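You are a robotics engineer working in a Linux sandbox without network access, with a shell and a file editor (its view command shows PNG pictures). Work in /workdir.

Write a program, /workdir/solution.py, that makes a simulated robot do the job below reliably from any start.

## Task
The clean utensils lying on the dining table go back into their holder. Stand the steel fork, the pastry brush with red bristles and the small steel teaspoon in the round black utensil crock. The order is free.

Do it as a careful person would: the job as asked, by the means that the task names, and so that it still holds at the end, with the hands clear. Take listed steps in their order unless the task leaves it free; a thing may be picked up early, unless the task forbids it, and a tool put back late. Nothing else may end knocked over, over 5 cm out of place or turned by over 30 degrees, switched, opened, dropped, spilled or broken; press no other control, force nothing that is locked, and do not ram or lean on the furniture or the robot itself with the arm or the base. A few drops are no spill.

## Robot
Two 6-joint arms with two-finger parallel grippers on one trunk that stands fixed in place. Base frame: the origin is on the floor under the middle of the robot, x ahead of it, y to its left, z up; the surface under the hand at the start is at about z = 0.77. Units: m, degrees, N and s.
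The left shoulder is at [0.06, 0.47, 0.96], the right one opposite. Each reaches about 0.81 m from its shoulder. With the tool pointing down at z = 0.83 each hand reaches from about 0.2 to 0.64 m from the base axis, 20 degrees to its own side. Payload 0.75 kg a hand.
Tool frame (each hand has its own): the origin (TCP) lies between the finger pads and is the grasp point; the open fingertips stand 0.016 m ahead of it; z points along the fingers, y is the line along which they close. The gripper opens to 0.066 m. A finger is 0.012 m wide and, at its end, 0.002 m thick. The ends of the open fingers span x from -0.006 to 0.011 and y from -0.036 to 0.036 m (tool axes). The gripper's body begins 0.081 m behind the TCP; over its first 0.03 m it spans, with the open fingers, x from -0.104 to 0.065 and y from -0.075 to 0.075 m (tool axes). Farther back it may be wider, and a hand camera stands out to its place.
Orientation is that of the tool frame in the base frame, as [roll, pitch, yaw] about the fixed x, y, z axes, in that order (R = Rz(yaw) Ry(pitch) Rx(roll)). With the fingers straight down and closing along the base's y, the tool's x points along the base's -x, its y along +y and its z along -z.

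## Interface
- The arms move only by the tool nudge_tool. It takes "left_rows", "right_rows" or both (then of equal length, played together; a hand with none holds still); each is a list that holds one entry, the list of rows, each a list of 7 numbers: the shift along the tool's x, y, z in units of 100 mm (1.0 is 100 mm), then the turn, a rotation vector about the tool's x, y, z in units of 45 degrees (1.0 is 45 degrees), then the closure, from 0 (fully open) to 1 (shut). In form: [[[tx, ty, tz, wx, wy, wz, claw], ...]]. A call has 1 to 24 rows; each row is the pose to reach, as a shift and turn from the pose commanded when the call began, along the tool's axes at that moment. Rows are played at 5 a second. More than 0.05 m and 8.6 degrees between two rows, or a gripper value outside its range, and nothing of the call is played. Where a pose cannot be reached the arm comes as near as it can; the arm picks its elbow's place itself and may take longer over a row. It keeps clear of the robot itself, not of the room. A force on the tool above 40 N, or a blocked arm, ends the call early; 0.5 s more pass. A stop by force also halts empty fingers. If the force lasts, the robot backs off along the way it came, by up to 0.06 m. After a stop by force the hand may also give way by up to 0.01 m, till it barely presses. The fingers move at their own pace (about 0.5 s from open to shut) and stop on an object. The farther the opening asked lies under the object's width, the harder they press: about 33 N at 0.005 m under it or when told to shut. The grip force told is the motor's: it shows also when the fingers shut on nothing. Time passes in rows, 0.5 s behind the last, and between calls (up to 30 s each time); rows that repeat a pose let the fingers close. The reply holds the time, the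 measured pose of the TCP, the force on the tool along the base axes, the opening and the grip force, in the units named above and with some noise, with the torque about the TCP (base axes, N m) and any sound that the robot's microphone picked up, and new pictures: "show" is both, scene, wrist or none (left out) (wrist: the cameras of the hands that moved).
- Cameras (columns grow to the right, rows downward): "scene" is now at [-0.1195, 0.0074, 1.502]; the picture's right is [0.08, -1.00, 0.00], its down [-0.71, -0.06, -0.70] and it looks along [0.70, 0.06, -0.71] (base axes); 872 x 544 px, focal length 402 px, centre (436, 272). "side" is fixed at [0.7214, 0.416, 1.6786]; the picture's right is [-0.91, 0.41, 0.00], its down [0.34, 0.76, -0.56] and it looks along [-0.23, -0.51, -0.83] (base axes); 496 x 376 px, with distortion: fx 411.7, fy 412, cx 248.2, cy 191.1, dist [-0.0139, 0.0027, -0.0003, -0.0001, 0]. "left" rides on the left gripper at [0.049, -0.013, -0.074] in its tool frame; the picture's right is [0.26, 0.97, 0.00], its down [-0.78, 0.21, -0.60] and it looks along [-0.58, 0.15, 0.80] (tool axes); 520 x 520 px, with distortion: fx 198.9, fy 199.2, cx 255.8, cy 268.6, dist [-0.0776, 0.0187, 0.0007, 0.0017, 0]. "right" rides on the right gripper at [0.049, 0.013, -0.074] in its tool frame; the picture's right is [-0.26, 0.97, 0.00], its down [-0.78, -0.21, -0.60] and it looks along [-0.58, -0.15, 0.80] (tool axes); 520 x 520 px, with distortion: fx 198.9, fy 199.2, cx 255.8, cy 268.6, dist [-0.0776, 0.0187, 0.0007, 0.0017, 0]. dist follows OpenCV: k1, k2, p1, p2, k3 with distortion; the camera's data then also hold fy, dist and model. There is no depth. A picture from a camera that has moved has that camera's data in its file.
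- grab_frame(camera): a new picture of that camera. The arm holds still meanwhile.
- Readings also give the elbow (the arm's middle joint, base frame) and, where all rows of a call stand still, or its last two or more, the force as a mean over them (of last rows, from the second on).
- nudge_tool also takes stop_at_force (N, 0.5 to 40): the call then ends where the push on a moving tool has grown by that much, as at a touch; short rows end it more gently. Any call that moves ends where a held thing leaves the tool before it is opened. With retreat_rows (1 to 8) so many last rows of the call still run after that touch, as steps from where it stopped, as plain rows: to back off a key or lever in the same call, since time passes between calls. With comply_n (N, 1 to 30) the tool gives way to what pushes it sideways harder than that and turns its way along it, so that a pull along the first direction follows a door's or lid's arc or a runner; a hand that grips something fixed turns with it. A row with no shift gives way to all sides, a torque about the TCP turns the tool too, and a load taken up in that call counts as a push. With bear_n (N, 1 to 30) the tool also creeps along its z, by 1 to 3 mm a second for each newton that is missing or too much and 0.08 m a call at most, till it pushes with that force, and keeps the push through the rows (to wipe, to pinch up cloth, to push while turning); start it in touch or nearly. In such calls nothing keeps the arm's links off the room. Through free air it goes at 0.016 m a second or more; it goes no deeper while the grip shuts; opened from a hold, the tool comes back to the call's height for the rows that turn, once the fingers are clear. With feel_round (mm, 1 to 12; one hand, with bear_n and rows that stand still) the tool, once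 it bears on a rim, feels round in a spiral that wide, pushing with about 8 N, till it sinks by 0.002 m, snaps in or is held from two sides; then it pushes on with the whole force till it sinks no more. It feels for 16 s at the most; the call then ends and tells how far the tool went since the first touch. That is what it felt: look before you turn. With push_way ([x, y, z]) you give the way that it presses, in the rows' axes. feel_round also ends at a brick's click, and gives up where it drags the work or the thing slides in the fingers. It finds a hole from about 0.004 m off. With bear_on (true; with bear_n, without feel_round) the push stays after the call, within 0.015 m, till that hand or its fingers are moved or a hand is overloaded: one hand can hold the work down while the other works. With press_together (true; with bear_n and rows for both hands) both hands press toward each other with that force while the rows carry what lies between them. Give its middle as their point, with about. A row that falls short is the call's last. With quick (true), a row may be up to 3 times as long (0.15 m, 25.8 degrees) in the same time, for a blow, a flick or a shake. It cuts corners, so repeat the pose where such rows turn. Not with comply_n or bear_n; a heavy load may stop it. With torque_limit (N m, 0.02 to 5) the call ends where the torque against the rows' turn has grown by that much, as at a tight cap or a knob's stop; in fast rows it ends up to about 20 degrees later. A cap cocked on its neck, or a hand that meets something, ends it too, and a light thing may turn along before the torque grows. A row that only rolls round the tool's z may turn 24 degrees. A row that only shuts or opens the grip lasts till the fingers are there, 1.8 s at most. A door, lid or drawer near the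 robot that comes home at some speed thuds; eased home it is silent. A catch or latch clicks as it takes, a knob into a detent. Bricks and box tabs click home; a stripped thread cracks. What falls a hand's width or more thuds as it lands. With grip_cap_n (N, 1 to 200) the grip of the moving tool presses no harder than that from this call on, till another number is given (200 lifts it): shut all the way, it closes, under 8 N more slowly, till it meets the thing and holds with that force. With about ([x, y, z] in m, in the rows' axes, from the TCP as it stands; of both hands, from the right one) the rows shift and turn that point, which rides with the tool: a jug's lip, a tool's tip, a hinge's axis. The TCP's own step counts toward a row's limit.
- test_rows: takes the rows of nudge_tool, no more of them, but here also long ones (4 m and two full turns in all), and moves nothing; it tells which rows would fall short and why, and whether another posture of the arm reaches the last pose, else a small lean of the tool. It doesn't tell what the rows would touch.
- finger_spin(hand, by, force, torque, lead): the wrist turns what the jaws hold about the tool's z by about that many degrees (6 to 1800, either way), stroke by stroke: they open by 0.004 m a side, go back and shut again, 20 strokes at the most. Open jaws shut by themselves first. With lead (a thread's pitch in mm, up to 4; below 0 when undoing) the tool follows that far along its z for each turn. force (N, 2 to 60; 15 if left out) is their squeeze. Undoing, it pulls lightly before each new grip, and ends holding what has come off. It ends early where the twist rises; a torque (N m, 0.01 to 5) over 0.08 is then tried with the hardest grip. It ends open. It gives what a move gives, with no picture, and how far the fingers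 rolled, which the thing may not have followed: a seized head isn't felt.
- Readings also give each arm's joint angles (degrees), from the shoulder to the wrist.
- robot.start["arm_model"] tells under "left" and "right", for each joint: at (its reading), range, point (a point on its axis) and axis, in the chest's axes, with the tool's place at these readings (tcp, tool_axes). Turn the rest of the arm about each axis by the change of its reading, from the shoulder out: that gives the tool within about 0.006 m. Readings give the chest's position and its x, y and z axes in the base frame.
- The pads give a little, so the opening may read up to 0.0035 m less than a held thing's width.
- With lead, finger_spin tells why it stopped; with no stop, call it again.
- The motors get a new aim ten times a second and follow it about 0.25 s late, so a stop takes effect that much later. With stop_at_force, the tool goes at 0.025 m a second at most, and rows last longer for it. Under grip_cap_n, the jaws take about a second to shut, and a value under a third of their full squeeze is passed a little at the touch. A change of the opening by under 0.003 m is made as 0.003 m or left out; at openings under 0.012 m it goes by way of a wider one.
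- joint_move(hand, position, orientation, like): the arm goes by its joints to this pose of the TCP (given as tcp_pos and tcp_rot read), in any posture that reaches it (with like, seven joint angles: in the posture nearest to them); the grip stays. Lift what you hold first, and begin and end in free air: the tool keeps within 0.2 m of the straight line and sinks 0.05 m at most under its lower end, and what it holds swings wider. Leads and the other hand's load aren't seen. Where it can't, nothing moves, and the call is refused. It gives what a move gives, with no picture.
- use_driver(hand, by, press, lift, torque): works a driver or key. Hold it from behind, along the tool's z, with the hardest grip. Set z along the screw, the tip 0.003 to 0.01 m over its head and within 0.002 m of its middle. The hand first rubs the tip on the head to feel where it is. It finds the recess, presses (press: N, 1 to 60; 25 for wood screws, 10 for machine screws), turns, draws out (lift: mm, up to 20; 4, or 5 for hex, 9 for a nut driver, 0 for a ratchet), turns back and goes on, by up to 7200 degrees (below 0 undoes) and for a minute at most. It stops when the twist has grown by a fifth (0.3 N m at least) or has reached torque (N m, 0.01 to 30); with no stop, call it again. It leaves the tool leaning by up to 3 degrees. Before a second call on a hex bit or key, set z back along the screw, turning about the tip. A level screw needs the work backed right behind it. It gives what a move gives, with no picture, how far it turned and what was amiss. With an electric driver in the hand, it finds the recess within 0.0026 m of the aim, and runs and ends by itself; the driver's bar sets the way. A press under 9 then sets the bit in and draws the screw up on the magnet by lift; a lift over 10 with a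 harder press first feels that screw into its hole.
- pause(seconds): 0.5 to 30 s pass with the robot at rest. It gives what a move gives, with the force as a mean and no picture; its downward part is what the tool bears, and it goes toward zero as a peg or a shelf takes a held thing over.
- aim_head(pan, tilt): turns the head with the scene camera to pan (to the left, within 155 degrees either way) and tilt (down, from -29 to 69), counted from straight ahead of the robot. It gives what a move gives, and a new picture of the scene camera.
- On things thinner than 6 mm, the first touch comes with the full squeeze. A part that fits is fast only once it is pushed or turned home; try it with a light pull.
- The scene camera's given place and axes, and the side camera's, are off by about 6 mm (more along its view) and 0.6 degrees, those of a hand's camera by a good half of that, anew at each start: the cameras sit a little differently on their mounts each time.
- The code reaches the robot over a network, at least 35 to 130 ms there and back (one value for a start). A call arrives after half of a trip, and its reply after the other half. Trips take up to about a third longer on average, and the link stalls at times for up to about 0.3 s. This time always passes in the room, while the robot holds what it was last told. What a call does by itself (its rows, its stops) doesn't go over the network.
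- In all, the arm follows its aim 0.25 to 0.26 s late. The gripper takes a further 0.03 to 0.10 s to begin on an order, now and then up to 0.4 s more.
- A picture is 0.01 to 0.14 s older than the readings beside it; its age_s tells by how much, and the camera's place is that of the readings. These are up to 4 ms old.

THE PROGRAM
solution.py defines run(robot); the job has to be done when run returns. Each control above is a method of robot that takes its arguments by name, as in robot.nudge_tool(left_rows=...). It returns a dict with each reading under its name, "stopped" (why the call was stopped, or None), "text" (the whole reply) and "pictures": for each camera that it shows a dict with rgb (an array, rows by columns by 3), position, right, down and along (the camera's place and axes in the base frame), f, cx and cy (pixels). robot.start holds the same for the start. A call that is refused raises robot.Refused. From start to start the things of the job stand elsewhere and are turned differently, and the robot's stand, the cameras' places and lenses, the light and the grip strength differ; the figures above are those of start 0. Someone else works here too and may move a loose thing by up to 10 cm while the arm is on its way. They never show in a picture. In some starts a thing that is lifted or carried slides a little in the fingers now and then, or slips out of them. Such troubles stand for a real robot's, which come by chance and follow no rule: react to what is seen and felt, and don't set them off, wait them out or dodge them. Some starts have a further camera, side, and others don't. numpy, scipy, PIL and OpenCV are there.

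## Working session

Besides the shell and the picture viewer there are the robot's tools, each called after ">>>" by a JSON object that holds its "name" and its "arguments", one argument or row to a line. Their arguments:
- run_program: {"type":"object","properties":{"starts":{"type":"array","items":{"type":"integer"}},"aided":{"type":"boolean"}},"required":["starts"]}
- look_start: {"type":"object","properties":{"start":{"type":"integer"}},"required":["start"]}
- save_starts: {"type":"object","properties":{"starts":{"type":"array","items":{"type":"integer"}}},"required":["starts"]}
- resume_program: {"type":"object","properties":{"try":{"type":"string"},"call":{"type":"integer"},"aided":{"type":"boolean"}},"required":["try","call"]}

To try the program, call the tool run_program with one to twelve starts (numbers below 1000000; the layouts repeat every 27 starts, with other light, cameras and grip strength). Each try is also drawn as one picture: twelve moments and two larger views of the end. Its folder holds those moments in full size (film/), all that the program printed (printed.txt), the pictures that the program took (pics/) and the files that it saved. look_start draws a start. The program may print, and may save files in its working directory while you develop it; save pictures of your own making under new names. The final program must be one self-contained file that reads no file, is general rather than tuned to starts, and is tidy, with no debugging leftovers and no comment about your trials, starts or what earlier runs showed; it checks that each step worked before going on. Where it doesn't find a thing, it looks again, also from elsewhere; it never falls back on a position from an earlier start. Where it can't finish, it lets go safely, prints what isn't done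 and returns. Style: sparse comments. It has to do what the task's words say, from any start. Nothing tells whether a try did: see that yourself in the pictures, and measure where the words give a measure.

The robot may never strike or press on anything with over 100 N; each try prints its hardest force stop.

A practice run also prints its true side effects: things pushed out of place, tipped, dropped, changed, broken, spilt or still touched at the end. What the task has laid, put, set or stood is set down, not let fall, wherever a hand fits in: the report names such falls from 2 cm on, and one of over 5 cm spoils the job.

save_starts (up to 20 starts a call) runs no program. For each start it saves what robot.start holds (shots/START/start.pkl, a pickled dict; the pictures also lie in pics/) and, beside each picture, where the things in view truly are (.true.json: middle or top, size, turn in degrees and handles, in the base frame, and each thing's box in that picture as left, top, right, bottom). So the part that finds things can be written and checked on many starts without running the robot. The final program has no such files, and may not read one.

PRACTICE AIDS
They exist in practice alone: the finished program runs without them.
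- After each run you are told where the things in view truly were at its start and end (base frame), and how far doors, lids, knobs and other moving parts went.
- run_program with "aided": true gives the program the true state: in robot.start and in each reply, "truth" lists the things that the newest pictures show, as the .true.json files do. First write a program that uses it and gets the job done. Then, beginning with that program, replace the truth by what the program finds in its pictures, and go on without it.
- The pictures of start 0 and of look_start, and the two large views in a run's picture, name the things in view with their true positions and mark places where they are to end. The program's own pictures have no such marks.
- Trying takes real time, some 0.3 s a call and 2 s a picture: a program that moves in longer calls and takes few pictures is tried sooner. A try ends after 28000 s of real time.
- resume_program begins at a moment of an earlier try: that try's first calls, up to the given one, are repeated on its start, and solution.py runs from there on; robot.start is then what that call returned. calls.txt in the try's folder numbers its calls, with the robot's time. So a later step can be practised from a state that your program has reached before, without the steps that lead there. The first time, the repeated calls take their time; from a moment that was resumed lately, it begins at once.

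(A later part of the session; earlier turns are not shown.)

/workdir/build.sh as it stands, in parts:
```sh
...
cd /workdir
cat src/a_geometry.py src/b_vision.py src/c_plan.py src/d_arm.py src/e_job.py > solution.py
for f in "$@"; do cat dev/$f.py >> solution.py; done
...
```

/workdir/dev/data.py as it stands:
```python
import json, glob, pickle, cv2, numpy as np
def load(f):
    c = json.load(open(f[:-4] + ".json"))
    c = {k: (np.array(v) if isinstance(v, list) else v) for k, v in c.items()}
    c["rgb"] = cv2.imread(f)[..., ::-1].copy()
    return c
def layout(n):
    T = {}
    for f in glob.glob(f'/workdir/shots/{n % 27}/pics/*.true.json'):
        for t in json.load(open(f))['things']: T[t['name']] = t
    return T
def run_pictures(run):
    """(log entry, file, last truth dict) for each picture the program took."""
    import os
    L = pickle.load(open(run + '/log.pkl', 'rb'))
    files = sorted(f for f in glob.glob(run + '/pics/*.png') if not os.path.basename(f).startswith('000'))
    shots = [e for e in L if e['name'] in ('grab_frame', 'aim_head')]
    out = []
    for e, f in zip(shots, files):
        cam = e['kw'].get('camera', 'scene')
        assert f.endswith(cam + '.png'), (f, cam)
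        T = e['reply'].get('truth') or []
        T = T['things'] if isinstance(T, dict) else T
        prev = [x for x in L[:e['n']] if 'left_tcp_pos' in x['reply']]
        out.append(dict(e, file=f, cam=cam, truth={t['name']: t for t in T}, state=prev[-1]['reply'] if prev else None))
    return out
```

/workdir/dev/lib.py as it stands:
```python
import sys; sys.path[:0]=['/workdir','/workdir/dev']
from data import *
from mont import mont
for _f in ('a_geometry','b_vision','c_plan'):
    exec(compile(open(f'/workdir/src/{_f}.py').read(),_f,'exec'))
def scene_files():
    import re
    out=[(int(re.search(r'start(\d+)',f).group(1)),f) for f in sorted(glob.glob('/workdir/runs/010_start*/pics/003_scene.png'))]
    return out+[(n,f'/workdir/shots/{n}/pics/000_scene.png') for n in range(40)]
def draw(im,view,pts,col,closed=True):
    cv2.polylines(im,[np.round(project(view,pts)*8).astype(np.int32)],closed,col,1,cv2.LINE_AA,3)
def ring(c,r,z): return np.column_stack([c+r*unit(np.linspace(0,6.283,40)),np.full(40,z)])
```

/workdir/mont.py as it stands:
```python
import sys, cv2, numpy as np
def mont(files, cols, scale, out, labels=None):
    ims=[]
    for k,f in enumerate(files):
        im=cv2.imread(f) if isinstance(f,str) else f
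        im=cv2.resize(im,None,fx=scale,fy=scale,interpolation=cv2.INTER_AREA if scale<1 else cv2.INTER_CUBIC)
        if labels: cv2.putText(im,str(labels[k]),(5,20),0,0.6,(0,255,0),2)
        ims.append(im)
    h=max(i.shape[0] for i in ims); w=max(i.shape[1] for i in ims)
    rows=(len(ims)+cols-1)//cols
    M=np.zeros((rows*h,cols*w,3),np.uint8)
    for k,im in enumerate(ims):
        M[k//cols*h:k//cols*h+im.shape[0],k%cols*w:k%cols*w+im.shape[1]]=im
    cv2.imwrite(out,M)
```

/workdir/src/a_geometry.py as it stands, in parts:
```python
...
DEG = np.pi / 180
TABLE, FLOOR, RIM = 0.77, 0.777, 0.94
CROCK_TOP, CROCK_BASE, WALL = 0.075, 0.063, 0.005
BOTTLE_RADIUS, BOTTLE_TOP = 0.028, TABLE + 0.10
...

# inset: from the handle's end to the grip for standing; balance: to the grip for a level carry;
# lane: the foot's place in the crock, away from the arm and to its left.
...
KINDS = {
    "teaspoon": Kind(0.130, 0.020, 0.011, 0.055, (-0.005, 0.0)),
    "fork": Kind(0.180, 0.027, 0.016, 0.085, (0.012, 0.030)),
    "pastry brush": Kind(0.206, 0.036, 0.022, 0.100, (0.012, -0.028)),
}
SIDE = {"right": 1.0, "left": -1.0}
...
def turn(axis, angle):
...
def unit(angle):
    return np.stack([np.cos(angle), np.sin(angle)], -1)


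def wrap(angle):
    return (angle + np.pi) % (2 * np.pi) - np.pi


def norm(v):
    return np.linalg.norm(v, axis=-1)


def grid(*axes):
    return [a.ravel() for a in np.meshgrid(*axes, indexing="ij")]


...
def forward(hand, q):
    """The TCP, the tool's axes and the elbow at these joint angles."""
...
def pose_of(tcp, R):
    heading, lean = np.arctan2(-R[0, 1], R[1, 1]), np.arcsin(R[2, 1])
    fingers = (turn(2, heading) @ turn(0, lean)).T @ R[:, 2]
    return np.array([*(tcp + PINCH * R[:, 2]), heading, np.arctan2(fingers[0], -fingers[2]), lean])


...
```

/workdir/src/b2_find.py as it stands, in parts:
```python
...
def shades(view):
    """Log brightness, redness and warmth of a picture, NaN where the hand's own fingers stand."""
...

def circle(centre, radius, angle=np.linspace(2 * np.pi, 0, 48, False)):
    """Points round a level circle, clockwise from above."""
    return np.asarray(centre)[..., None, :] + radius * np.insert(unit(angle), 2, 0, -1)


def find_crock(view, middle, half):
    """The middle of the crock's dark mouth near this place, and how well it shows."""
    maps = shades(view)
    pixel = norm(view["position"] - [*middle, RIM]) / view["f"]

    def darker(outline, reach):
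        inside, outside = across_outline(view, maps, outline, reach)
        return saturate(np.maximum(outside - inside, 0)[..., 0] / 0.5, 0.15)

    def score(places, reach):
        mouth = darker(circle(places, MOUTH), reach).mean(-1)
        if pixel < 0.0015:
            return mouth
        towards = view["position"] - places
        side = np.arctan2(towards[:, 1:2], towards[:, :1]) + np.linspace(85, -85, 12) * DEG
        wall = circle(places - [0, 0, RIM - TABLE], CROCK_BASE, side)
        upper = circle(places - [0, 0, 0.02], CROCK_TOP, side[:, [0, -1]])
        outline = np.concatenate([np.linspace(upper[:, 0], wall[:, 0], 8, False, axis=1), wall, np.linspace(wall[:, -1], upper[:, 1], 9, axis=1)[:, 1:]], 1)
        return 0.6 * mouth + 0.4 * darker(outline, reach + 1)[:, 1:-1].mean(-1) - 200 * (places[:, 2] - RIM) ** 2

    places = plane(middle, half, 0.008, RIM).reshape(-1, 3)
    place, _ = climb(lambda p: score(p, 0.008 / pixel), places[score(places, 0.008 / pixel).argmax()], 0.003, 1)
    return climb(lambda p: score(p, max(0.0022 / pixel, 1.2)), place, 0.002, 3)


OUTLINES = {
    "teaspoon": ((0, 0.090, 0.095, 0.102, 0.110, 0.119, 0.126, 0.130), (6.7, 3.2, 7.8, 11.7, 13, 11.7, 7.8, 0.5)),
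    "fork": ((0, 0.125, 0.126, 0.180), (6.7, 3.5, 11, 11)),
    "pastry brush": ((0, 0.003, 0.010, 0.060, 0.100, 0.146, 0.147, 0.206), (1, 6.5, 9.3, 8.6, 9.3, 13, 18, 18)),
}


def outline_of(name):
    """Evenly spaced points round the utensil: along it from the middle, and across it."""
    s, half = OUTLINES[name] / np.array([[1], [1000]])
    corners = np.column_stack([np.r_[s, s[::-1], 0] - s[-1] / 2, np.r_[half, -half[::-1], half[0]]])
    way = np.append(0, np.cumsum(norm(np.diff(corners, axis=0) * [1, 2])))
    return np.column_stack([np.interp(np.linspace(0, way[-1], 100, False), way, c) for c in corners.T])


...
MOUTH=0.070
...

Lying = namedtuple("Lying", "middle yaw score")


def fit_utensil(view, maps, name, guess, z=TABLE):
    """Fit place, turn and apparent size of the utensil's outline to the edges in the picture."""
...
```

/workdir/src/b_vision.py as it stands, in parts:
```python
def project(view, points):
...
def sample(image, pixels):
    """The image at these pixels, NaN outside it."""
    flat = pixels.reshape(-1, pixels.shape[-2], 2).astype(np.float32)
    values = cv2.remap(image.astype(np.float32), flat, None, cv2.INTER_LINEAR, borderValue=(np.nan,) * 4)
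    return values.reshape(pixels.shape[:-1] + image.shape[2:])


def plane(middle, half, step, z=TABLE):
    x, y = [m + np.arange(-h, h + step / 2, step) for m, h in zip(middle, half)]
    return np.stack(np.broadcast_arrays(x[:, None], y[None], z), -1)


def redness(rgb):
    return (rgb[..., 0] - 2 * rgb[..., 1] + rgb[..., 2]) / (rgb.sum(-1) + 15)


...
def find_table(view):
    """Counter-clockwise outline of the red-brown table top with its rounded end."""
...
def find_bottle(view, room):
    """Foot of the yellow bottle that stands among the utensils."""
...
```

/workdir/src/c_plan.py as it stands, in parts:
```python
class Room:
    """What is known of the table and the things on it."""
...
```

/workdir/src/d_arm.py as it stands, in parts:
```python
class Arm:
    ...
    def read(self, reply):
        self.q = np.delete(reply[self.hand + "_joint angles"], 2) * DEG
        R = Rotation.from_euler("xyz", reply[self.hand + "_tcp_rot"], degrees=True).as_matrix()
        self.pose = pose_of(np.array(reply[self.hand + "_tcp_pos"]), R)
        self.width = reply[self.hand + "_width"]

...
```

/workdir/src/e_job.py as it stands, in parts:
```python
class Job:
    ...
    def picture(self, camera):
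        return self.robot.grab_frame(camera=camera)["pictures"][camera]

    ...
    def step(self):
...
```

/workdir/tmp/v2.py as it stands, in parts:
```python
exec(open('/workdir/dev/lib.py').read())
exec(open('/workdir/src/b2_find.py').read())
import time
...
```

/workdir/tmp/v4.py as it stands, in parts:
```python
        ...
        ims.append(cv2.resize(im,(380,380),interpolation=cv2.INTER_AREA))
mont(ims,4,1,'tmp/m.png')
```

```bash
cd /workdir; cat > tmp/v5.py <<'E'
exec(open('/workdir/dev/lib.py').read())
exec(open('/workdir/src/b2_find.py').read())
ims=[]
for n,f in scene_files()[:12]:
    if n not in (1,11,7,5): continue
    v=load(f); T=layout(n); maps=shades(v)
    for name in KINDS:
        t=T[name]; a=t['yaw']*DEG
        best=max((fit_utensil(v,maps,name,[t['centre'][0]+dx,t['centre'][1]+dy,a]) for dx in (-.01,0,.01) for dy in (-.01,0,.01)),key=lambda f:f[0].score)
        L,sc=best; a=L.yaw
        s,w=np.meshgrid(np.arange(-0.125,0.125,0.0005),np.arange(-0.04,0.04,0.0005))
        P=L.middle+s[...,None]*unit(a)+w[...,None]*unit(a+np.pi/2)
        im=np.nan_to_num(sample(v['rgb'],project(v,np.insert(P,2,TABLE+0.004,-1)))).astype(np.uint8)[...,::-1].copy()
        for p in outline_of(name)*sc/0.0005+[250,80]: cv2.circle(im,tuple(p.astype(int)),1,(0,255,0))
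        cv2.putText(im,'%d %.2f s%.2f'%(n,L.score,sc),(5,15),0,0.5,(0,255,0))
        ims.append(im)
mont(ims,3,1,'tmp/m.png')
E
python3 tmp/v5.py
```

```text
(no output)
```

View /workdir/tmp/m.png

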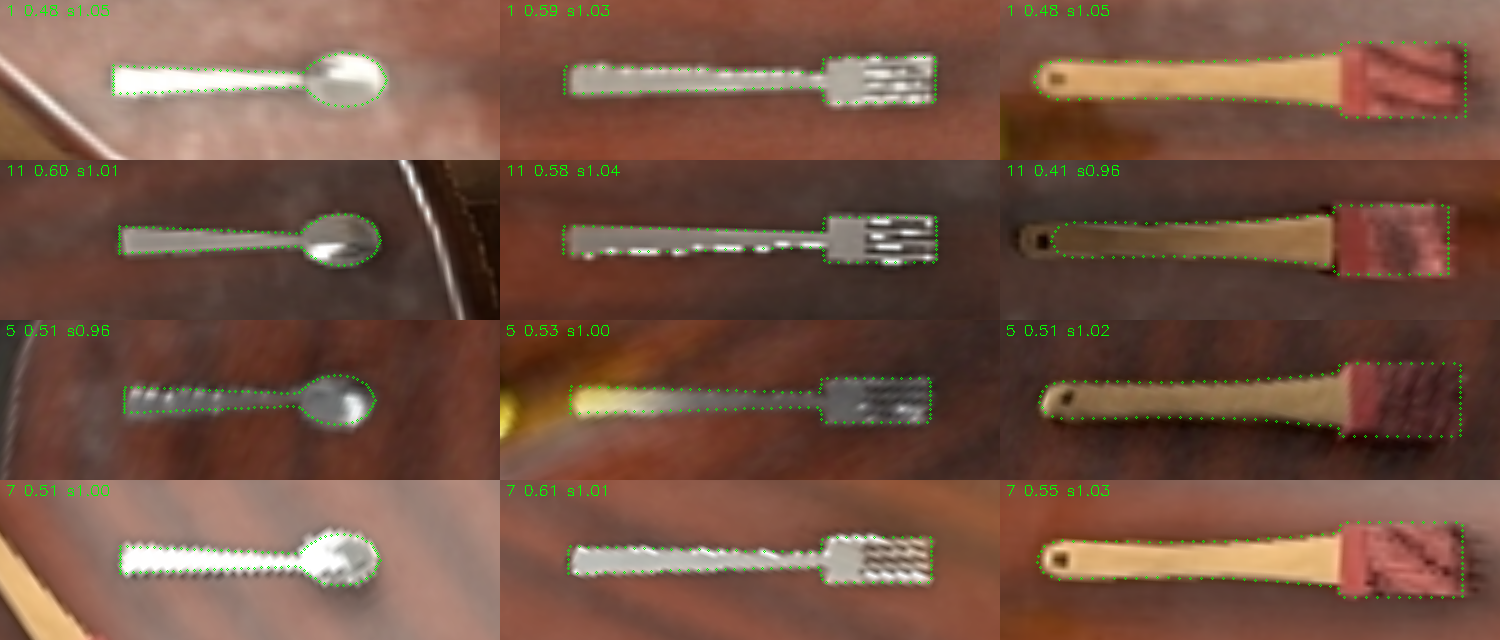

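```bash
cd /workdir; cat > tmp/v6.py <<'E'
exec(open('/workdir/dev/lib.py').read())
exec(open('/workdir/src/b2_find.py').read())
def finger_solids(opening):
    z, half, thick = np.array([0.016,-0.051,-0.07]), np.array([0.006,0.027,0.027]), np.array([0.002,0.028,0.028])
    return [np.vstack([np.column_stack([a*half,b*(opening/2+c*thick),z]) for a in (-1,1) for c in (0,1)]) for b in (-1,1)]
ims=[]
for run,ns in (('013_start125',(5,7,14,87)),('013_start114',(122,124,130,137))):
    for p in run_pictures('runs/'+run):
        if p['n'] in ns:
            v=load(p['file']); h=p['cam']; st=p['state']
            R=Rotation.from_euler('xyz',st[h+'_tcp_rot'],degrees=True).as_matrix(); t=np.array(st[h+'_tcp_pos'])
            im=v['rgb'][...,::-1].copy()
            for f in finger_solids(st[h+'_width']):
                cv2.polylines(im,[cv2.convexHull(np.clip(project(v,t+f@R.T),-3000,3000).astype(np.int32))],True,(0,255,0))
            ims.append(im)
mont(ims,4,0.75,'tmp/m.png')
E
python3 tmp/v6.py
```

```text
(no output)
```

View /workdir/tmp/m.png

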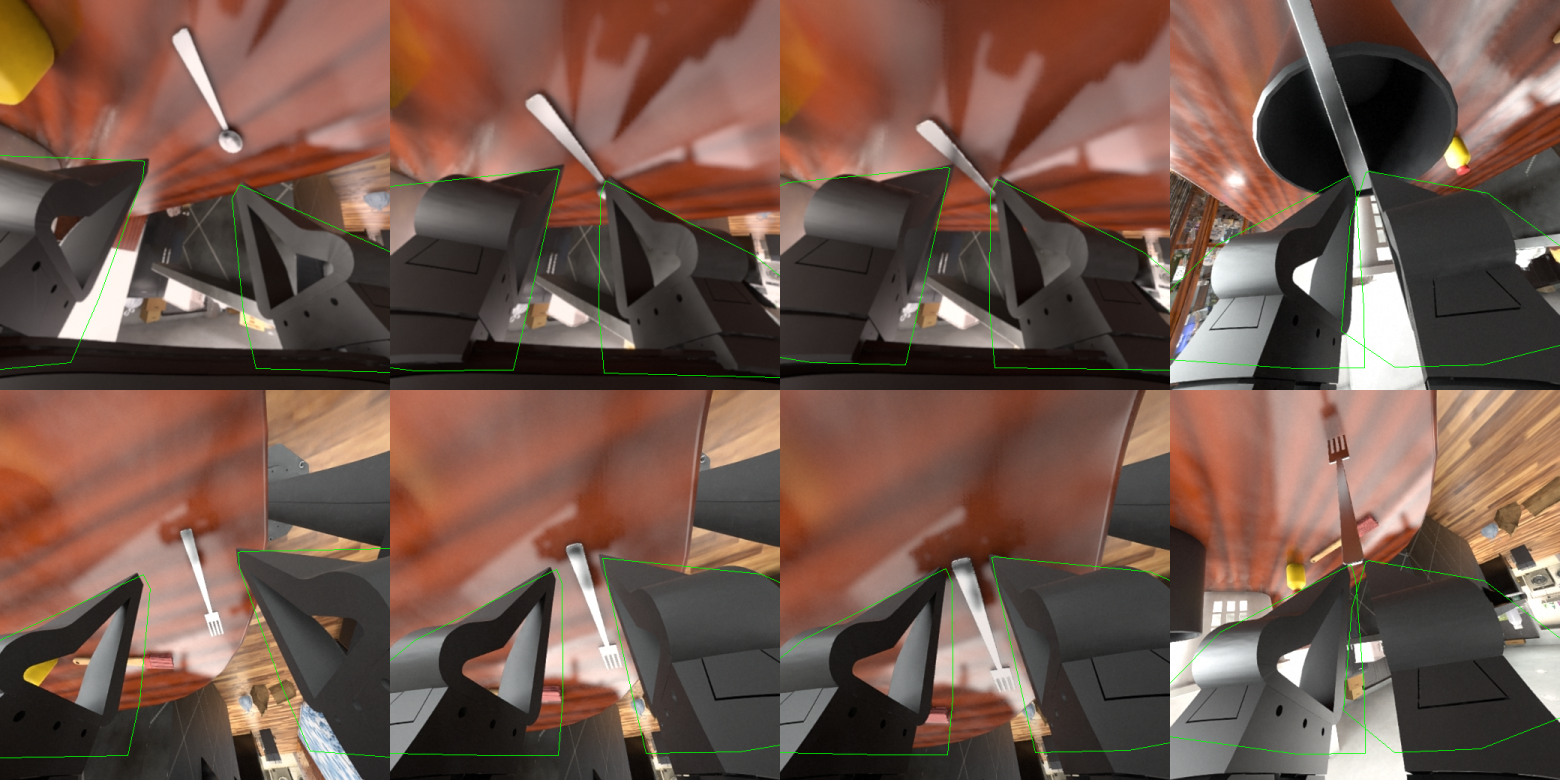

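```bash
cd /workdir; python3 - <<'E'
s=open('src/b_vision.py').read()
s+='''

def circle(centre, radius, angle=np.linspace(2 * np.pi, 0, 48, False)):
    """Points round a level circle, clockwise from above."""
    return np.asarray(centre)[..., None, :] + radius * np.insert(unit(angle), 2, 0, -1)


def silhouette(view, solid, margin):
    hull = cv2.convexHull(np.clip(project(view, solid), -3000, 3000).astype(np.int32))
    mask = cv2.fillConvexPoly(np.zeros(view["rgb"].shape[:2], np.uint8), hull, 1)
    return (cv2.dilate if margin > 0 else cv2.erode)(mask, np.ones((2 * abs(margin) + 1,) * 2)) > 0


def shades(view):
    """Brightness, redness and their local spread in units of a faint edge; NaN behind the hand's own fingers."""
    rgb = cv2.GaussianBlur(view["rgb"].astype(np.float32), (0, 0), 0.7)
    maps = np.dstack([np.log(rgb.mean(-1) + 8) / 0.6, redness(rgb) / 0.05])
    maps = np.dstack([maps, cv2.blur(cv2.morphologyEx(maps, cv2.MORPH_GRADIENT, np.ones((7, 7))).sum(-1), (5, 5))])
    for finger in view.get("fingers", ()):
        maps[silhouette(view, finger, 4)] = np.nan
    return maps


def across_outline(view, maps, outline, reach):
    """The maps so many pixels inside and outside closed outlines that run clockwise from above."""
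    pixels = project(view, outline)
    tangent = np.roll(pixels, -1, -2) - np.roll(pixels, 1, -2)
    inward = tangent[..., ::-1] * [-1, 1] / (norm(tangent)[..., None] + 1e-9)
    return sample(maps, pixels + reach * inward), sample(maps, pixels - reach * inward)


def saturate(contrast):
    return np.nan_to_num(contrast ** 2 / (1 + contrast ** 2), nan=UNSEEN)


def climb(score, start, steps, rounds):
    """Pattern search for the parameters with the highest score."""
    moves = np.column_stack(grid(*[(0, -1, 1)] * len(start))) * steps
    best = np.array(start, float)
    for _ in range(rounds):
        for _ in range(6):
            scores = score(best + moves)
            best = best + moves[scores.argmax()]
            if scores.argmax() == 0:
                break
        moves = moves / 2
    return best, scores.max()


def find_crock(view, middle, half):
    """The middle of the crock's dark mouth, and how well it shows; from afar its wall counts too."""
    maps = shades(view)
    pixel = norm(view["position"] - [*middle, RIM]) / view["f"]

    def darker(outline, reach):
        inside, outside = across_outline(view, maps, outline, reach)
        return saturate(1.2 * np.maximum(outside - inside, 0)[..., 0])

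    def score(places, reach):
        mouth = darker(circle(places, MOUTH), reach).mean(-1)
        if "fingers" in view:
            return mouth - 50 * (places[:, 2] - RIM) ** 2
        towards = view["position"] - places
        near_half = np.arctan2(towards[:, 1:2], towards[:, :1]) + np.linspace(85, -85, 12) * DEG
        foot = circle(places - [0, 0, RIM - TABLE], CROCK_BASE, near_half)
        sides = np.linspace(circle(places, CROCK_TOP, near_half), foot, 10, axis=1)[:, :-1]
        wall = np.concatenate([sides[:, :, 0], foot, sides[:, ::-1, -1]], 1)
        return 0.6 * mouth + 0.4 * darker(wall, reach + 1)[:, 1:-1].mean(-1) - 500 * (places[:, 2] - RIM) ** 2

    places = plane(middle, half, 0.008, RIM).reshape(-1, 3)
    place, _ = climb(lambda p: score(p, 0.008 / pixel), places[score(places, 0.008 / pixel).argmax()], 0.003, 1)
    return climb(lambda p: score(p, max(0.0022 / pixel, 1.2)), place, 0.002, 3)


def outline_of(kind):
    """Points round the utensil: along it from its middle, and across it."""
    s, half = kind.stations, np.array(kind.widths) / 2
    corners = np.column_stack([np.r_[s, s[::-1], 0] - kind.length / 2, np.r_[half, -half[::-1], half[0]]])
    way = np.append(0, np.cumsum(norm(np.diff(corners, axis=0) * [1, 2])))
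    return np.column_stack([np.interp(np.linspace(0, way[-1], 100, False), way, c) for c in corners.T])


def edge_contrast(step, red=False):
    """How much a step from the wood to a utensil shows: steel and the brush's handle are less red."""
    return np.abs(step[..., 0]) + np.where(red, 0.7 * np.abs(step[..., 1]), np.maximum(-step[..., 1], 0))


def rough_places(view, maps, middle, half, step=0.002):
    """For each utensil, places (x, y, yaw) where both of its long edges show, best first."""
    flat = sample(maps[..., :2], project(view, plane(middle, (half + 0.11,) * 2, step, TABLE + 0.004)))
    size, rim = len(flat), round(0.11 / step)
    centre, inner = np.full(2, (size - 1) / 2), size - 2 * rim
    found = {name: [] for name in KINDS}
    for yaw in np.arange(0, 180, 4) * DEG:
        spin = turn(2, yaw)[:2, :2]
        turned = cv2.warpAffine(flat, np.column_stack([spin[::-1], centre - spin[::-1] @ centre]), (size, size),
                                flags=cv2.WARP_INVERSE_MAP | cv2.INTER_LINEAR, borderValue=(np.nan,) * 4)
        steps = turned[:-3] - turned[3:]
        left, right = saturate(edge_contrast(steps)), saturate(edge_contrast(-steps))
        for (name, kind), way in itertools.product(KINDS.items(), (1, -1)):
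            s = np.linspace(0.006, min(kind.length - 0.008, 0.165), 16)
            offsets = np.column_stack([way * (s - kind.length / 2), np.interp(s, kind.stations, kind.widths) / 2])
            score = sum(np.minimum(left[rim - 2 + r:, rim + c:][:inner, :inner], right[rim - 2 - r:, rim + c:][:inner, :inner])
                        for c, r in np.round(offsets / step).astype(int))
            for _ in range(3):
                r, c = np.unravel_index(score.argmax(), score.shape)
                xy = middle + step * spin @ ([c + rim, r + rim - 0.5] - centre)
                found[name].append((-score[r, c], *xy, yaw + np.pi * (way < 0)))
                score[max(r - 8, 0):r + 9, max(c - 15, 0):c + 16] = 0
    for name, places in found.items():
        found[name] = []
        for _, *place in sorted(places)[:150]:
            if all(norm(np.subtract(place, p)[:2]) > 0.018 or abs(wrap(place[2] - p[2])) > 0.3 for p in found[name]):
                found[name].append(place)
    return found


Lying = namedtuple("Lying", "middle yaw score scale", defaults=(0, 1))


def fit_utensil(view, maps, name, guess, table=TABLE):
    """Fit the place, turn and apparent size of the utensil's outline to the edges in the picture."""
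    local, brush = outline_of(KINDS[name]), name == "pastry brush"
    ferrule = np.column_stack(grid((0.038, 0.050), (-0.006, 0, 0.006)))

    def score(fits):
        def lay(points):
            flat = fits[:, None, :2] + fits[:, 3, None, None] * points @ turn(2, -fits[:, 2])[:, :2, :2]
            return np.insert(flat, 2, table + (0.007 if brush else 0.003), -1)

        inside, outside = across_outline(view, maps, lay(local), 1.5)
        share = edge_contrast(inside - outside, brush & (local[:, 0] > 0.044)) / (1 + (inside + outside)[..., 2] / 2)
        total = np.nan_to_num(share, nan=UNSEEN).mean(-1) - 2 * (fits[:, 3] - 1) ** 2
        if brush:
            handle, head = np.split(sample(maps[..., 1], project(view, lay(ferrule))), 2, -1)
            total += 0.2 * np.tanh(np.nan_to_num(head - handle, nan=2).mean(-1) / 4) - 0.07
        return total

    fit, best = climb(score, [*guess, 1], [0.004, 0.004, 2 * DEG, 0.03], 4)
    return Lying(fit[:2], fit[2], best, fit[3])


def find_utensils(view, maps, middle, half, wanted):
    """The utensils that lie in a round patch of the table; no two are taken for the same thing."""
    options = []
    for name, places in rough_places(view, maps, np.array(middle), half).items():
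        least = SHOWS if name in wanted else SHOWS + 0.07
        fits = [fit_utensil(view, maps, name, place) for place in places[:16]]
        options.append([(0, name, None)] + [(fit.score - least, name, fit) for fit in fits if fit.score > least])

    def apart(a, b):
        d = (b.middle - a.middle) @ turn(2, a.yaw)[:2, :2]
        return abs(d[0]) > 0.11 or abs(d[1]) > 0.018 or abs(np.sin(a.yaw - b.yaw)) > 0.35

    choices = [c for c in itertools.product(*options) if all(apart(*pair) for pair in itertools.combinations([o[2] for o in c if o[2]], 2))]
    return {name: fit for _, name, fit in max(choices, key=lambda c: sum(o[0] for o in c)) if fit}


def survey_table(view, room, wanted):
    """The utensils on the whole table, seen from afar."""
    maps = shades(view)
    maps[~silhouette(view, np.insert(np.minimum(room.outline, [0.92, 9]), 2, TABLE, -1), -2)] = np.nan
    for centre, radius, top in ((room.crock, CROCK_TOP + 0.004, RIM), (room.bottle, 0.022, BOTTLE_TOP)):
        if centre is not None:
            maps[silhouette(view, np.vstack([circle([*centre, z], radius) for z in (TABLE, top)]), 1)] = np.nan
    return find_utensils(view, maps, (0.55, room.outline[:, 1].mean()), 0.5, wanted)
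'''
open('src/b_vision.py','w').write(s)
s=open('src/a_geometry.py').read()
a=s.index('# inset:'); b=s.index('SIDE =')
s=s[:a]+'''UNSEEN, SHOWS = 0.15, 0.38

# inset and balance: from the handle's end to the grips for standing it and for a level carry.
Kind = namedtuple("Kind", "length inset balance opening stations widths")
KINDS = {
    "teaspoon": Kind(0.130, 0.014, 0.045, 0.036, (0, 0.090, 0.095, 0.102, 0.110, 0.119, 0.126, 0.130),
                     (0.0134, 0.0064, 0.0156, 0.0234, 0.026, 0.0234, 0.0156, 0.001)),
    "fork": Kind(0.180, 0.020, 0.070, 0.036, (0, 0.125, 0.126, 0.180), (0.0134, 0.007, 0.022, 0.022)),
    "pastry brush": Kind(0.206, 0.035, 0.090, 0.044, (0, 0.003, 0.010, 0.060, 0.100, 0.147, 0.148, 0.206),
                         (0.002, 0.013, 0.0186, 0.0172, 0.0186, 0.026, 0.036, 0.036)),
}

'''+s[b:]
s=s.replace("CROCK_TOP, CROCK_BASE, WALL = 0.075, 0.063, 0.005","CROCK_TOP, CROCK_BASE, MOUTH = 0.075, 0.068, 0.070")
s+='''

def finger_solids(opening):
    """The corners of each finger, in the tool frame."""
    z, half, thick = np.array([[0.016, -0.051, -0.07], [0.006, 0.027, 0.027], [0.002, 0.028, 0.028]])
    return np.array([np.vstack([np.column_stack([a * half, b * (opening / 2 + c * thick), z]) for a in (-1, 1) for c in (0, 1)])
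                     for b in (-1, 1)])
'''
open('src/a_geometry.py','w').write(s)
s=open('src/c_plan.py').read()
s=s.replace('Lying = namedtuple("Lying", "middle yaw score")\n','')
open('src/c_plan.py','w').write(s)
E
rm src/b2_find.py
cat >> dev/lib.py <<'E'
def wrist_view(p):
    v=load(p['file']); h=p['cam']; st=p['state']
    R=Rotation.from_euler('xyz',st[h+'_tcp_rot'],degrees=True).as_matrix(); t=np.array(st[h+'_tcp_pos'])
    v['fingers']=t+finger_solids(st[h+'_width'])@R.T; v['pose']=pose_of(t,R)
    return v
def lying(t): return t['foot_top_z'][1]<0.79 and t['foot_top_z'][0]>0.76
E
cat > tmp/v7.py <<'E'
exec(open('/workdir/dev/lib.py').read())
import time
items=[(str(n),f,layout(n)) for n,f in scene_files()[:12]]
for run in sorted(glob.glob('runs/013_*')):
    items+=[(run[-3:]+':%d'%p['n'],p['file'],p['truth']) for p in run_pictures(run) if p['cam']=='scene'][::2]
S={k:[] for k in KINDS}
for n,f,T in items:
    v=load(f); room=Room(find_table(v),None,None); t0=time.time()
    c,cs=find_crock(v,(0.62,0),(0.26,0.55)); room.crock=c[:2]; room.bottle=find_bottle(v,room)
    want=[k for k in KINDS if k in T and lying(T[k])]
    F=survey_table(v,room,KINDS); s=''
    e=c[:2]-T['utensil crock']['centre'][:2]
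    if norm(e)>0.02 or cs<0.55: s+='crock %s %.2f '%(np.round(e*1000),cs)
    for k in KINDS:
        if k in F and k in want:
            d=F[k].middle-T[k]['centre'][:2]; a=wrap(F[k].yaw-T[k]['yaw']*DEG)/DEG; S[k].append(F[k].score)
            if norm(d-e)>0.018 or abs(a)>5: s+='| %s %s %.0f %.2f'%(k,np.round(d*1000),a,F[k].score)
        elif k in F: s+='| FALSE %s %s'%(k,F[k])
        elif k in want: s+='| MISS %s %s'%(k,T[k]['centre'])
    if s: print(n,s)
print(len(items),time.time()-t0,{k:np.round(np.percentile(x,[0,10,50]),2) for k,x in S.items()})
E
python3 tmp/v7.py
```

```text
3 crock [ 18. -27.] 0.60 | teaspoon [ 30. -10.] 0 0.54
8 crock [18. -9.] 0.62 
108:3 crock [21.  5.] 0.65 
108:60 crock [23.  5.] 0.65 
108:101 crock [21.  5.] 0.65 
108:144 crock [23.  5.] 0.65 
108:188 crock [22.  5.] 0.65 
108:228 crock [21.  5.] 0.65 
112:96 | FALSE teaspoon Lying(middle=array([ 0.41134258, -0.13134392]), yaw=np.float64(0.6065019150680294), score=np.float64(0.46257900590896606), scale=np.float64(0.9737500000000001))| MISS fork [0.384, -0.149, 0.772]
113:3 crock [23. -0.] 0.68 
113:54 crock [23. -0.] 0.68 
113:92 crock [23. -0.] 0.68 
113:141 crock [23. -0.] 0.68 
113:191 crock [23. -0.] 0.68 
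120:167 | MISS fork [0.772, -0.064, 0.772]
120:213 | MISS fork [0.772, -0.064, 0.772]
120:264 | MISS fork [0.772, -0.064, 0.772]
125:139 | MISS fork [0.825, -0.142, 0.772]
125:190 | MISS fork [0.825, -0.142, 0.772]
53 1.987992286682129 {'teaspoon': array([0.48, 0.51, 0.57]), 'fork': array([0.44, 0.48, 0.55]), 'pastry brush': array([0.5 , 0.56, 0.59])}
```

```bash
cd /workdir; cat > tmp/v8.py <<'E'
exec(open('/workdir/dev/lib.py').read())
import time
for run in sorted(glob.glob('runs/013_*')):
    s=run[-3:]
    for p in run_pictures(run):
        if p['cam']!='scene' and 'regrasp' in p['where']:
            name=p['todo'][0]; v=wrist_view(p); t=p['truth'].get(name)
            if not t or v['pose'][2]<0.84: continue
            t0=time.time()
            F=find_utensils(v,shades(v),np.array(t['centre'][:2])+[0.02,-0.02],0.08,p['todo']).get(name)
            if F is None: s+=' | MISS %d %s'%(p['n'],name[:2]); continue
            d=(F.middle-t['centre'][:2])*1000; a=wrap(F.yaw-t['yaw']*DEG)/DEG
            s+=' | %d %s t%.0f (%.0f %.0f) %.0f° %.2f x%.2f'%(p['n'],name[:2],v['pose'][4]/DEG,*d,a,F.score,F.scale)
    print(s,time.time()-t0)
E
python3 tmp/v8.py
```

```text
108 | 5 te t5 (-1 -3) 6° 0.50 x1.03 | 32 te t24 (-2 -20) 1° 0.52 x0.96 | 63 fo t-34 (-1 -0) 2° 0.63 x1.02 | 84 fo t-29 (-1 -3) 3° 0.63 x1.03 | 104 fo t-30 (-2 -3) 3° 0.64 x1.03 | 126 fo t-29 (-1 -3) 2° 0.63 x1.03 | 147 fo t-30 (-1 -3) 3° 0.63 x1.03 | MISS 171 fo | MISS 190 fo | MISS 209 fo | MISS 230 fo | MISS 248 fo 0.8072140216827393
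112 | 5 te t-6 (2 -7) 3° 0.60 x1.05 | 24 te t-5 (3 -7) 3° 0.58 x1.05 | 50 te t5 (-4 2) -2° 0.57 x1.02 | 81 fo t0 (-12 5) -2° 0.42 x1.06 | 98 fo t0 (-29 -8) -2° 0.38 x1.01 | 128 pa t-5 (-3 -7) 3° 0.60 x1.00 | 156 pa t-0 (-5 4) -2° 0.55 x1.08 0.7612051963806152
113 | 6 te t-24 (2 2) 4° 0.64 x1.02 | 36 te t-1 (1 7) 0° 0.62 x1.04 | 56 te t0 (2 7) 1° 0.62 x1.04 | 76 te t-0 (2 7) 1° 0.61 x1.04 | 94 te t-0 (2 7) 0° 0.61 x1.04 | 124 fo t35 (2 -4) 4° 0.54 x1.01 | 143 fo t35 (10 -2) 4° 0.46 x0.98 | 170 fo t-0 (1 4) 1° 0.61 x1.01 | 193 fo t-6 (1 6) 1° 0.61 x1.01 | 219 pa t39 (4 16) 0° 0.56 x1.05 0.8613958358764648
114 | 6 te t-29 (1 -1) 0° 0.54 x1.01 | 30 te t-29 (-1 -1) 1° 0.61 x1.04 | 50 te t-30 (0 -1) 2° 0.62 x1.04 | 71 te t-30 (0 -0) 1° 0.62 x1.04 | 90 te t10 (4 -4) 2° 0.43 x1.02 | 122 fo t-5 (4 0) 2° 0.51 x1.01 | 152 pa t30 (1 5) -0° 0.57 x0.95 | 170 pa t30 (1 5) -1° 0.56 x0.95 | 184 pa t35 (-0 8) -1° 0.54 x0.95 | 201 pa t35 (1 7) -0° 0.55 x0.94 | 216 pa t35 (2 7) -0° 0.55 x0.94 | 231 pa t35 (4 5) -1° 0.58 x0.95 0.6831700801849365
119 | 5 te t-6 (-1 -1) -2° 0.60 x1.00 | 35 te t29 (-0 -13) 2° 0.62 x0.97 | 66 fo t-35 (3 -12) -0° 0.62 x1.01 | 87 fo t-30 (4 1) -2° 0.65 x1.00 | 118 fo t30 (-2 -17) 1° 0.55 x0.93 | 149 pa t-25 (8 -9) 1° 0.66 x0.98 0.7819609642028809
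120 | 6 te t-29 (5 6) -2° 0.63 x1.03 | 35 te t-29 (-2 -2) 2° 0.58 x1.01 | 56 te t9 (-1 5) 2° 0.47 x1.00 | 89 fo t-5 (-4 5) -3° 0.60 x1.01 | 110 fo t-5 (-1 9) -2° 0.64 x0.99 | 138 fo t10 (-5 8) 2° 0.56 x1.05 | 169 pa t-5 (-4 6) -2° 0.64 x1.03 | 187 pa t-5 (-5 7) -3° 0.66 x1.02 | 215 pa t24 (4 12) 1° 0.51 x1.03 | 236 pa t-0 (-2 5) 2° 0.56 x1.05 0.7473049163818359
125 | 5 te t35 (3 11) 2° 0.52 x1.03 | 23 te t-30 (2 6) 3° 0.53 x1.00 | 41 te t-29 (3 7) 4° 0.56 x1.00 | 69 te t14 (-1 -1) 2° 0.47 x1.04 | 97 fo t5 (-5 8) 2° 0.59 x1.06 | 126 pa t-5 (-2 13) 1° 0.61 x1.00 | 141 pa t-5 (-2 14) 2° 0.60 x0.99 | 166 pa t0 (-6 10) 2° 0.56 x1.04 0.7565412521362305
132 | 5 te t-6 (7 -8) 2° 0.60 x1.02 | 34 te t4 (4 -1) -2° 0.60 x1.02 | 66 fo t39 (21 -24) 4° 0.45 x1.13 | 78 fo t40 (11 -14) 3° 0.51 x1.04 | 88 fo t40 (8 -9) 5° 0.46 x0.98 | 105 fo t41 (8 -17) 4° 0.47 x1.07 | 129 fo t-0 (1 -3) -2° 0.59 x0.98 | 161 pa t-0 (4 -15) 2° 0.58 x1.01 | 187 pa t14 (1 -4) -2° 0.62 x1.02 0.7510156631469727
```

```bash
cd /workdir; python3 - <<'E'
exec(open('/workdir/dev/lib.py').read())
ims=[];lab=[]
for run,ns in (('013_start108',(171,)),('013_start112',(81,96,98)),('013_start120',(167,)),('013_start125',(139,))):
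    for p in run_pictures('runs/'+run):
        if p['n'] in ns:
            im=cv2.imread(p['file']); v=load(p['file']); t=p['truth']['fork']; print(t)
            c=project(v,np.array(t['centre'])).astype(int); cv2.circle(im,tuple(c),3,(0,255,0))
            if p['cam']=='scene': im=cv2.resize(im[c[1]-130:c[1]+130,c[0]-130:c[0]+130],None,fx=2,fy=2,interpolation=cv2.INTER_CUBIC)
            ims.append(im); lab.append(run[-3:]+' %d'%p['n'])
mont(ims,3,0.8,'tmp/m.png',lab)
E
```

```text
{'name': 'fork', 'centre': [0.545, -0.163, 0.772], 'size': [0.18, 0.027, 0.005], 'yaw': -113.0, 'tilt': 0, 'foot_top_z': [0.77, 0.775]}
{'name': 'fork', 'centre': [0.379, -0.147, 0.772], 'size': [0.18, 0.027, 0.005], 'yaw': -148.0, 'tilt': 0, 'foot_top_z': [0.77, 0.775]}
{'name': 'fork', 'centre': [0.384, -0.149, 0.772], 'size': [0.18, 0.027, 0.005], 'yaw': -145.0, 'tilt': 0, 'foot_top_z': [0.77, 0.775]}
{'name': 'fork', 'centre': [0.384, -0.149, 0.772], 'size': [0.18, 0.027, 0.005], 'yaw': -145.0, 'tilt': 0, 'foot_top_z': [0.77, 0.775]}
{'name': 'fork', 'centre': [0.772, -0.064, 0.772], 'size': [0.18, 0.027, 0.005], 'yaw': 146.0, 'tilt': 0, 'foot_top_z': [0.77, 0.775]}
{'name': 'fork', 'centre': [0.825, -0.142, 0.772], 'size': [0.18, 0.027, 0.005], 'yaw': 146.0, 'tilt': 0, 'foot_top_z': [0.77, 0.775]}
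```

View /workdir/tmp/m.png

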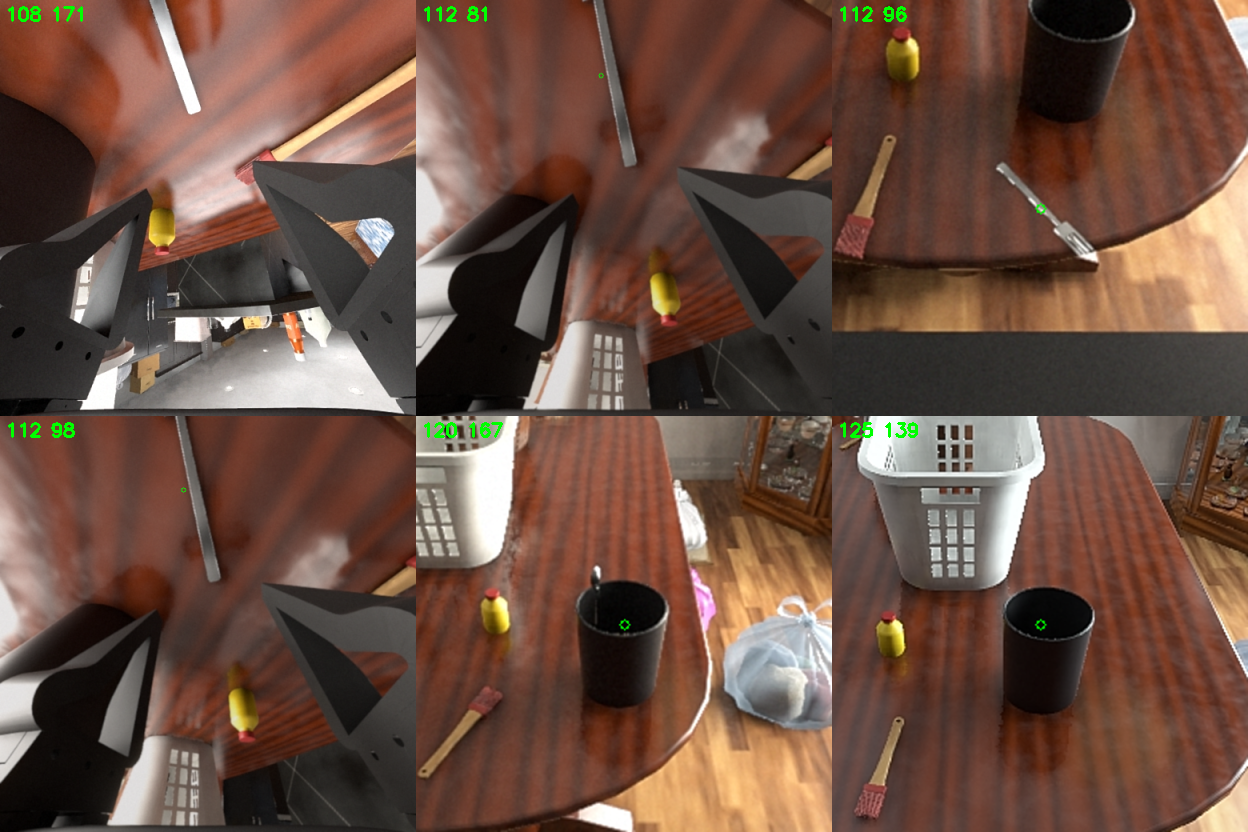

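```bash
cd /workdir; cat > tmp/f2.py <<'E'
exec(open('/workdir/dev/lib.py').read())
np.set_printoptions(precision=2,suppress=True,linewidth=200)
rows=[]
for ri,r in enumerate(sorted(glob.glob('runs/013_*'))):
    L=pickle.load(open(r+'/log.pkl','rb'))
    for i,e in enumerate(L):
        if 'goal' in e and not e['reply']['stopped'] and 'touch' not in e['where']:
            h=e['hand']; rp=e['reply']; q=np.delete(rp[h+'_joint angles'],2)*DEG
            prev=[x for x in L[:i] if h+'_joint angles' in x['reply']]
            if not prev: continue
            q0=np.delete(prev[-1]['reply'][h+'_joint angles'],2)*DEG
            F=np.array(rp[h+'_wrist_force']); rad=unit(SIDE[h]*q[0])
            rows.append(dict(run=ri,h=h,q=q,dq=q-q0,way=e['arms'][h]['way'],aim=e['end_aim'],goal=e['goal'],Fr=F[:2]@rad,Fz=F[2]))
q=np.array([r['q'] for r in rows]); way=np.array([r['way'] for r in rows]); aim=np.array([r['aim'] for r in rows]); dq=np.array([r['dq'] for r in rows])
Fr=np.array([r['Fr'] for r in rows]); Fz=np.array([r['Fz'] for r in rows]); run=np.array([r['run']*2+(r['h']=='left') for r in rows])
for a in (-1,1):
    for b in (-1,1):
        m=(way[:,1]==a)&(way[:,2]==b)&(q[:,2]<45*DEG)
        print('sh',a,'el',b,m.sum(),np.percentile(Fr[m],[5,50,95]),np.percentile(Fz[m],[5,50,95]))
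lag=(q-aim)/DEG; reach=0.3*(np.sin(q[:,1]+0.2)+np.sin(q[:,1]+q[:,2]))
for j in range(6):
    for w in (-1,1):
        s='j%d way%2d '%(j,w)
        for lo,hi in ((0,0.5),(0.5,2),(2,6),(6,20),(20,400)):
            m=(way[:,j]==w)&(np.abs(dq[:,j])>=lo*DEG)&(np.abs(dq[:,j])<hi*DEG)&(reach>0.45)
            if m.sum()>3: s+=' | %g-%g n%d %.2f±%.2f'%(lo,hi,m.sum(),np.median(lag[m,j]),(np.percentile(lag[m,j],84)-np.percentile(lag[m,j],16))/2)
        print(s)
print('per arm, big moves')
for k in np.unique(run):
    print(k,' '.join('%5.2f/%5.2f'%tuple(np.median(lag[(run==k)&(way[:,j]==w)&(np.abs(dq[:,j])>2*DEG)&(reach>0.45),j]) if ((run==k)&(way[:,j]==w)&(np.abs(dq[:,j])>2*DEG)&(reach>0.45)).any() else np.nan for w in (-1,1))+' |' for j in range(6)))
E
python3 tmp/f2.py
```

```text
sh -1 el -1 31 [-6.16 -1.89 34.96] [-9.9  -8.6   4.15]
sh -1 el 1 36 [-2.3  29.98 37.72] [-7.67  2.9  14.3 ]
sh 1 el -1 69 [-35.4  -30.23   2.77] [-15.66  -0.8    5.08]
sh 1 el 1 39 [-29.96   4.77   9.72] [1.12 5.   9.15]
j0 way-1  | 0-0.5 n127 0.05±0.11 | 0.5-2 n23 0.04±0.09 | 2-6 n12 0.15±0.04 | 20-400 n4 0.18±0.09
j0 way 1  | 0-0.5 n173 -0.09±0.08 | 0.5-2 n10 -0.10±0.04 | 2-6 n11 -0.09±0.07 | 6-20 n21 -0.13±0.10 | 20-400 n48 -0.16±0.09
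j1 way-1  | 0-0.5 n43 2.92±0.68 | 0.5-2 n13 2.81±1.06 | 2-6 n79 2.95±0.85 | 6-20 n30 2.97±0.24
j1 way 1  | 0-0.5 n55 0.57±0.20 | 0.5-2 n32 0.64±0.20 | 2-6 n84 0.56±0.18 | 6-20 n33 0.52±0.22 | 20-400 n88 0.45±0.23
j2 way-1  | 0-0.5 n31 0.65±0.26 | 0.5-2 n74 0.47±0.32 | 2-6 n24 0.55±0.47 | 6-20 n18 0.44±0.34 | 20-400 n97 0.75±0.41
j2 way 1  | 0-0.5 n42 -0.23±0.37 | 0.5-2 n45 -0.15±0.30 | 2-6 n96 -0.20±0.46 | 6-20 n21 -0.34±0.44 | 20-400 n12 -0.26±0.27
j3 way-1  | 0-0.5 n89 0.12±0.18 | 0.5-2 n54 0.03±0.18 | 2-6 n39 0.06±0.13 | 6-20 n10 -0.01±0.24 | 20-400 n11 0.17±0.24
j3 way 1  | 0-0.5 n105 -0.08±0.20 | 0.5-2 n64 -0.08±0.21 | 2-6 n41 -0.07±0.20 | 6-20 n19 -0.11±0.13
j4 way-1  | 0-0.5 n42 0.35±0.25 | 0.5-2 n61 0.28±0.23 | 2-6 n21 0.16±0.39 | 6-20 n99 0.39±0.29 | 20-400 n20 0.41±0.31
j4 way 1  | 0-0.5 n16 -0.38±0.33 | 0.5-2 n31 0.12±0.23 | 2-6 n55 -0.05±0.36 | 6-20 n50 -0.25±0.45 | 20-400 n65 -0.07±0.32
j5 way-1  | 0-0.5 n92 0.03±0.21 | 0.5-2 n53 0.03±0.19 | 2-6 n45 0.07±0.20 | 6-20 n17 0.19±0.20 | 20-400 n36 0.15±0.20
j5 way 1  | 0-0.5 n85 -0.23±0.21 | 0.5-2 n41 -0.10±0.17 | 2-6 n40 -0.12±0.22 | 6-20 n6 -0.31±0.17 | 20-400 n37 -0.22±0.22
per arm, big moves
0   nan/-0.17 |  1.91/ 0.56 |  0.73/-0.11 |  0.01/-0.25 |  0.30/-0.11 |  0.16/-0.13 |
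1  0.19/-0.10 |  2.83/ 0.43 |  1.10/-0.27 |  0.09/-0.23 |  0.53/-0.27 |  0.20/  nan |
2  0.18/-0.13 |  3.06/ 0.61 |  0.51/-0.45 |  0.41/ 0.20 |  0.46/-0.08 |  0.15/-0.19 |
3  0.11/-0.21 |  2.82/ 0.47 |  0.75/-0.23 |  0.17/ 0.14 |  0.18/-0.26 |  0.32/-0.30 |
4  0.03/-0.24 |  2.57/ 0.50 |  0.91/-0.34 |  0.25/  nan |  0.37/-0.09 |  0.01/-0.23 |
5  0.16/-0.28 |  3.17/ 0.27 |  1.16/ 0.24 |  0.20/-0.12 |  0.08/-0.06 |  0.04/-0.21 |
6   nan/-0.08 |  2.40/ 0.47 |  0.81/-0.42 |  0.13/-0.22 |  0.28/-0.07 |  0.10/-0.26 |
7  0.16/-0.07 |  3.61/ 0.67 |  0.42/-0.27 |  0.09/ 0.08 |  0.55/ 0.12 |  0.03/-0.21 |
8  0.17/ 0.00 |  2.93/ 0.47 |  0.60/-0.22 |  0.21/-0.08 |  0.27/ 0.02 |  0.24/-0.34 |
9  0.21/-0.18 |  2.87/ 0.53 |  0.67/-0.29 |  0.12/-0.16 |  0.35/-0.29 |  0.07/-0.25 |
10  0.14/-0.12 |  2.99/ 0.52 |  0.67/-0.20 | -0.09/-0.19 |  0.25/ 0.02 |  0.14/-0.21 |
11  0.17/-0.12 |  2.92/ 0.48 |  0.62/-0.15 |  0.48/-0.08 |  0.31/-0.10 |  0.21/-0.15 |
12  0.16/-0.08 |  2.80/ 0.34 |  0.87/-0.05 | -0.01/ 0.02 |  0.53/-0.18 |  0.16/-0.18 |
13  0.12/-0.15 |  3.09/ 0.48 |  0.19/-0.31 | -0.03/ 0.06 |  0.54/-0.24 |  0.08/-0.05 |
14  0.03/-0.11 |  3.01/ 0.56 |  0.53/-0.34 | -0.19/-0.01 |  0.56/ 0.16 |  0.22/-0.11 |
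15   nan/-0.16 |  2.95/ 0.56 |  0.56/ 0.03 |  0.01/-0.27 |  0.38/-0.14 |  0.14/-0.23 |
```

```bash
cd /workdir; cat >> tmp/f2.py <<'E'
print('fit')
tcp,R,el=forward('right',q); out=unit(q[:,0])
hand=np.sum(R[:,:2,2]*out,1); fore=np.sin(q[:,1]+q[:,2]); up=np.sin(q[:,1]+0.2)
pitch=np.einsum('ni,ni->n',np.cross(R[:,:,2],[0,0,-1.]),(R@turn(2,-q[:,5]))[:,:,1])
roll=np.einsum('ni,ni->n',np.cross(R[:,:,2],[0,0,-1.]),(turn(2,q[:,0])@turn(1,q[:,1]+q[:,2]))[:,:,2])
for j,feats in ((0,[]),(1,[up,fore,hand]),(1,[up+fore+0.5*hand]),(2,[fore,hand]),(2,[fore+0.5*hand]),(2,[]),(3,[roll]),(3,[]),(4,[pitch]),(4,[]),(5,[])):
    m=np.abs(dq[:,j])>1*DEG
    X=np.column_stack([np.ones(len(q)),*feats]); X=np.hstack([X,-way[:,j:j+1]*X])
    f=optimize.least_squares(lambda c:X[m]@c-lag[m,j],np.zeros(X.shape[1]),loss='soft_l1',f_scale=0.2)
    print(j,f.x,'res',np.percentile(np.abs(f.fun),[50,90]))
E
python3 tmp/f2.py | sed -n '/^fit/,$p'
```

```text
fit
0 [-0.02  0.11] res [0.11 1.23]
1 [ 1.87  1.13 -1.19  0.24  0.96  0.64 -0.29  0.11] res [0.18 1.05]
1 [-0.01  0.9  -0.1   0.69] res [0.21 1.09]
2 [-0.93  1.29 -0.21  0.25  0.2  -0.17] res [0.24 0.92]
2 [ 0.49 -0.22  0.74 -0.31] res [0.25 0.89]
2 [0.26 0.42] res [0.26 0.89]
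3 [ 0.04  0.36  0.07 -0.01] res [0.13 0.71]
3 [0.03 0.06] res [0.15 0.72]
4 [ 0.03  0.36  0.27 -0.18] res [0.21 0.56]
4 [0.09 0.25] res [0.22 0.6 ]
5 [-0.07  0.11] res [0.18 0.61]
```

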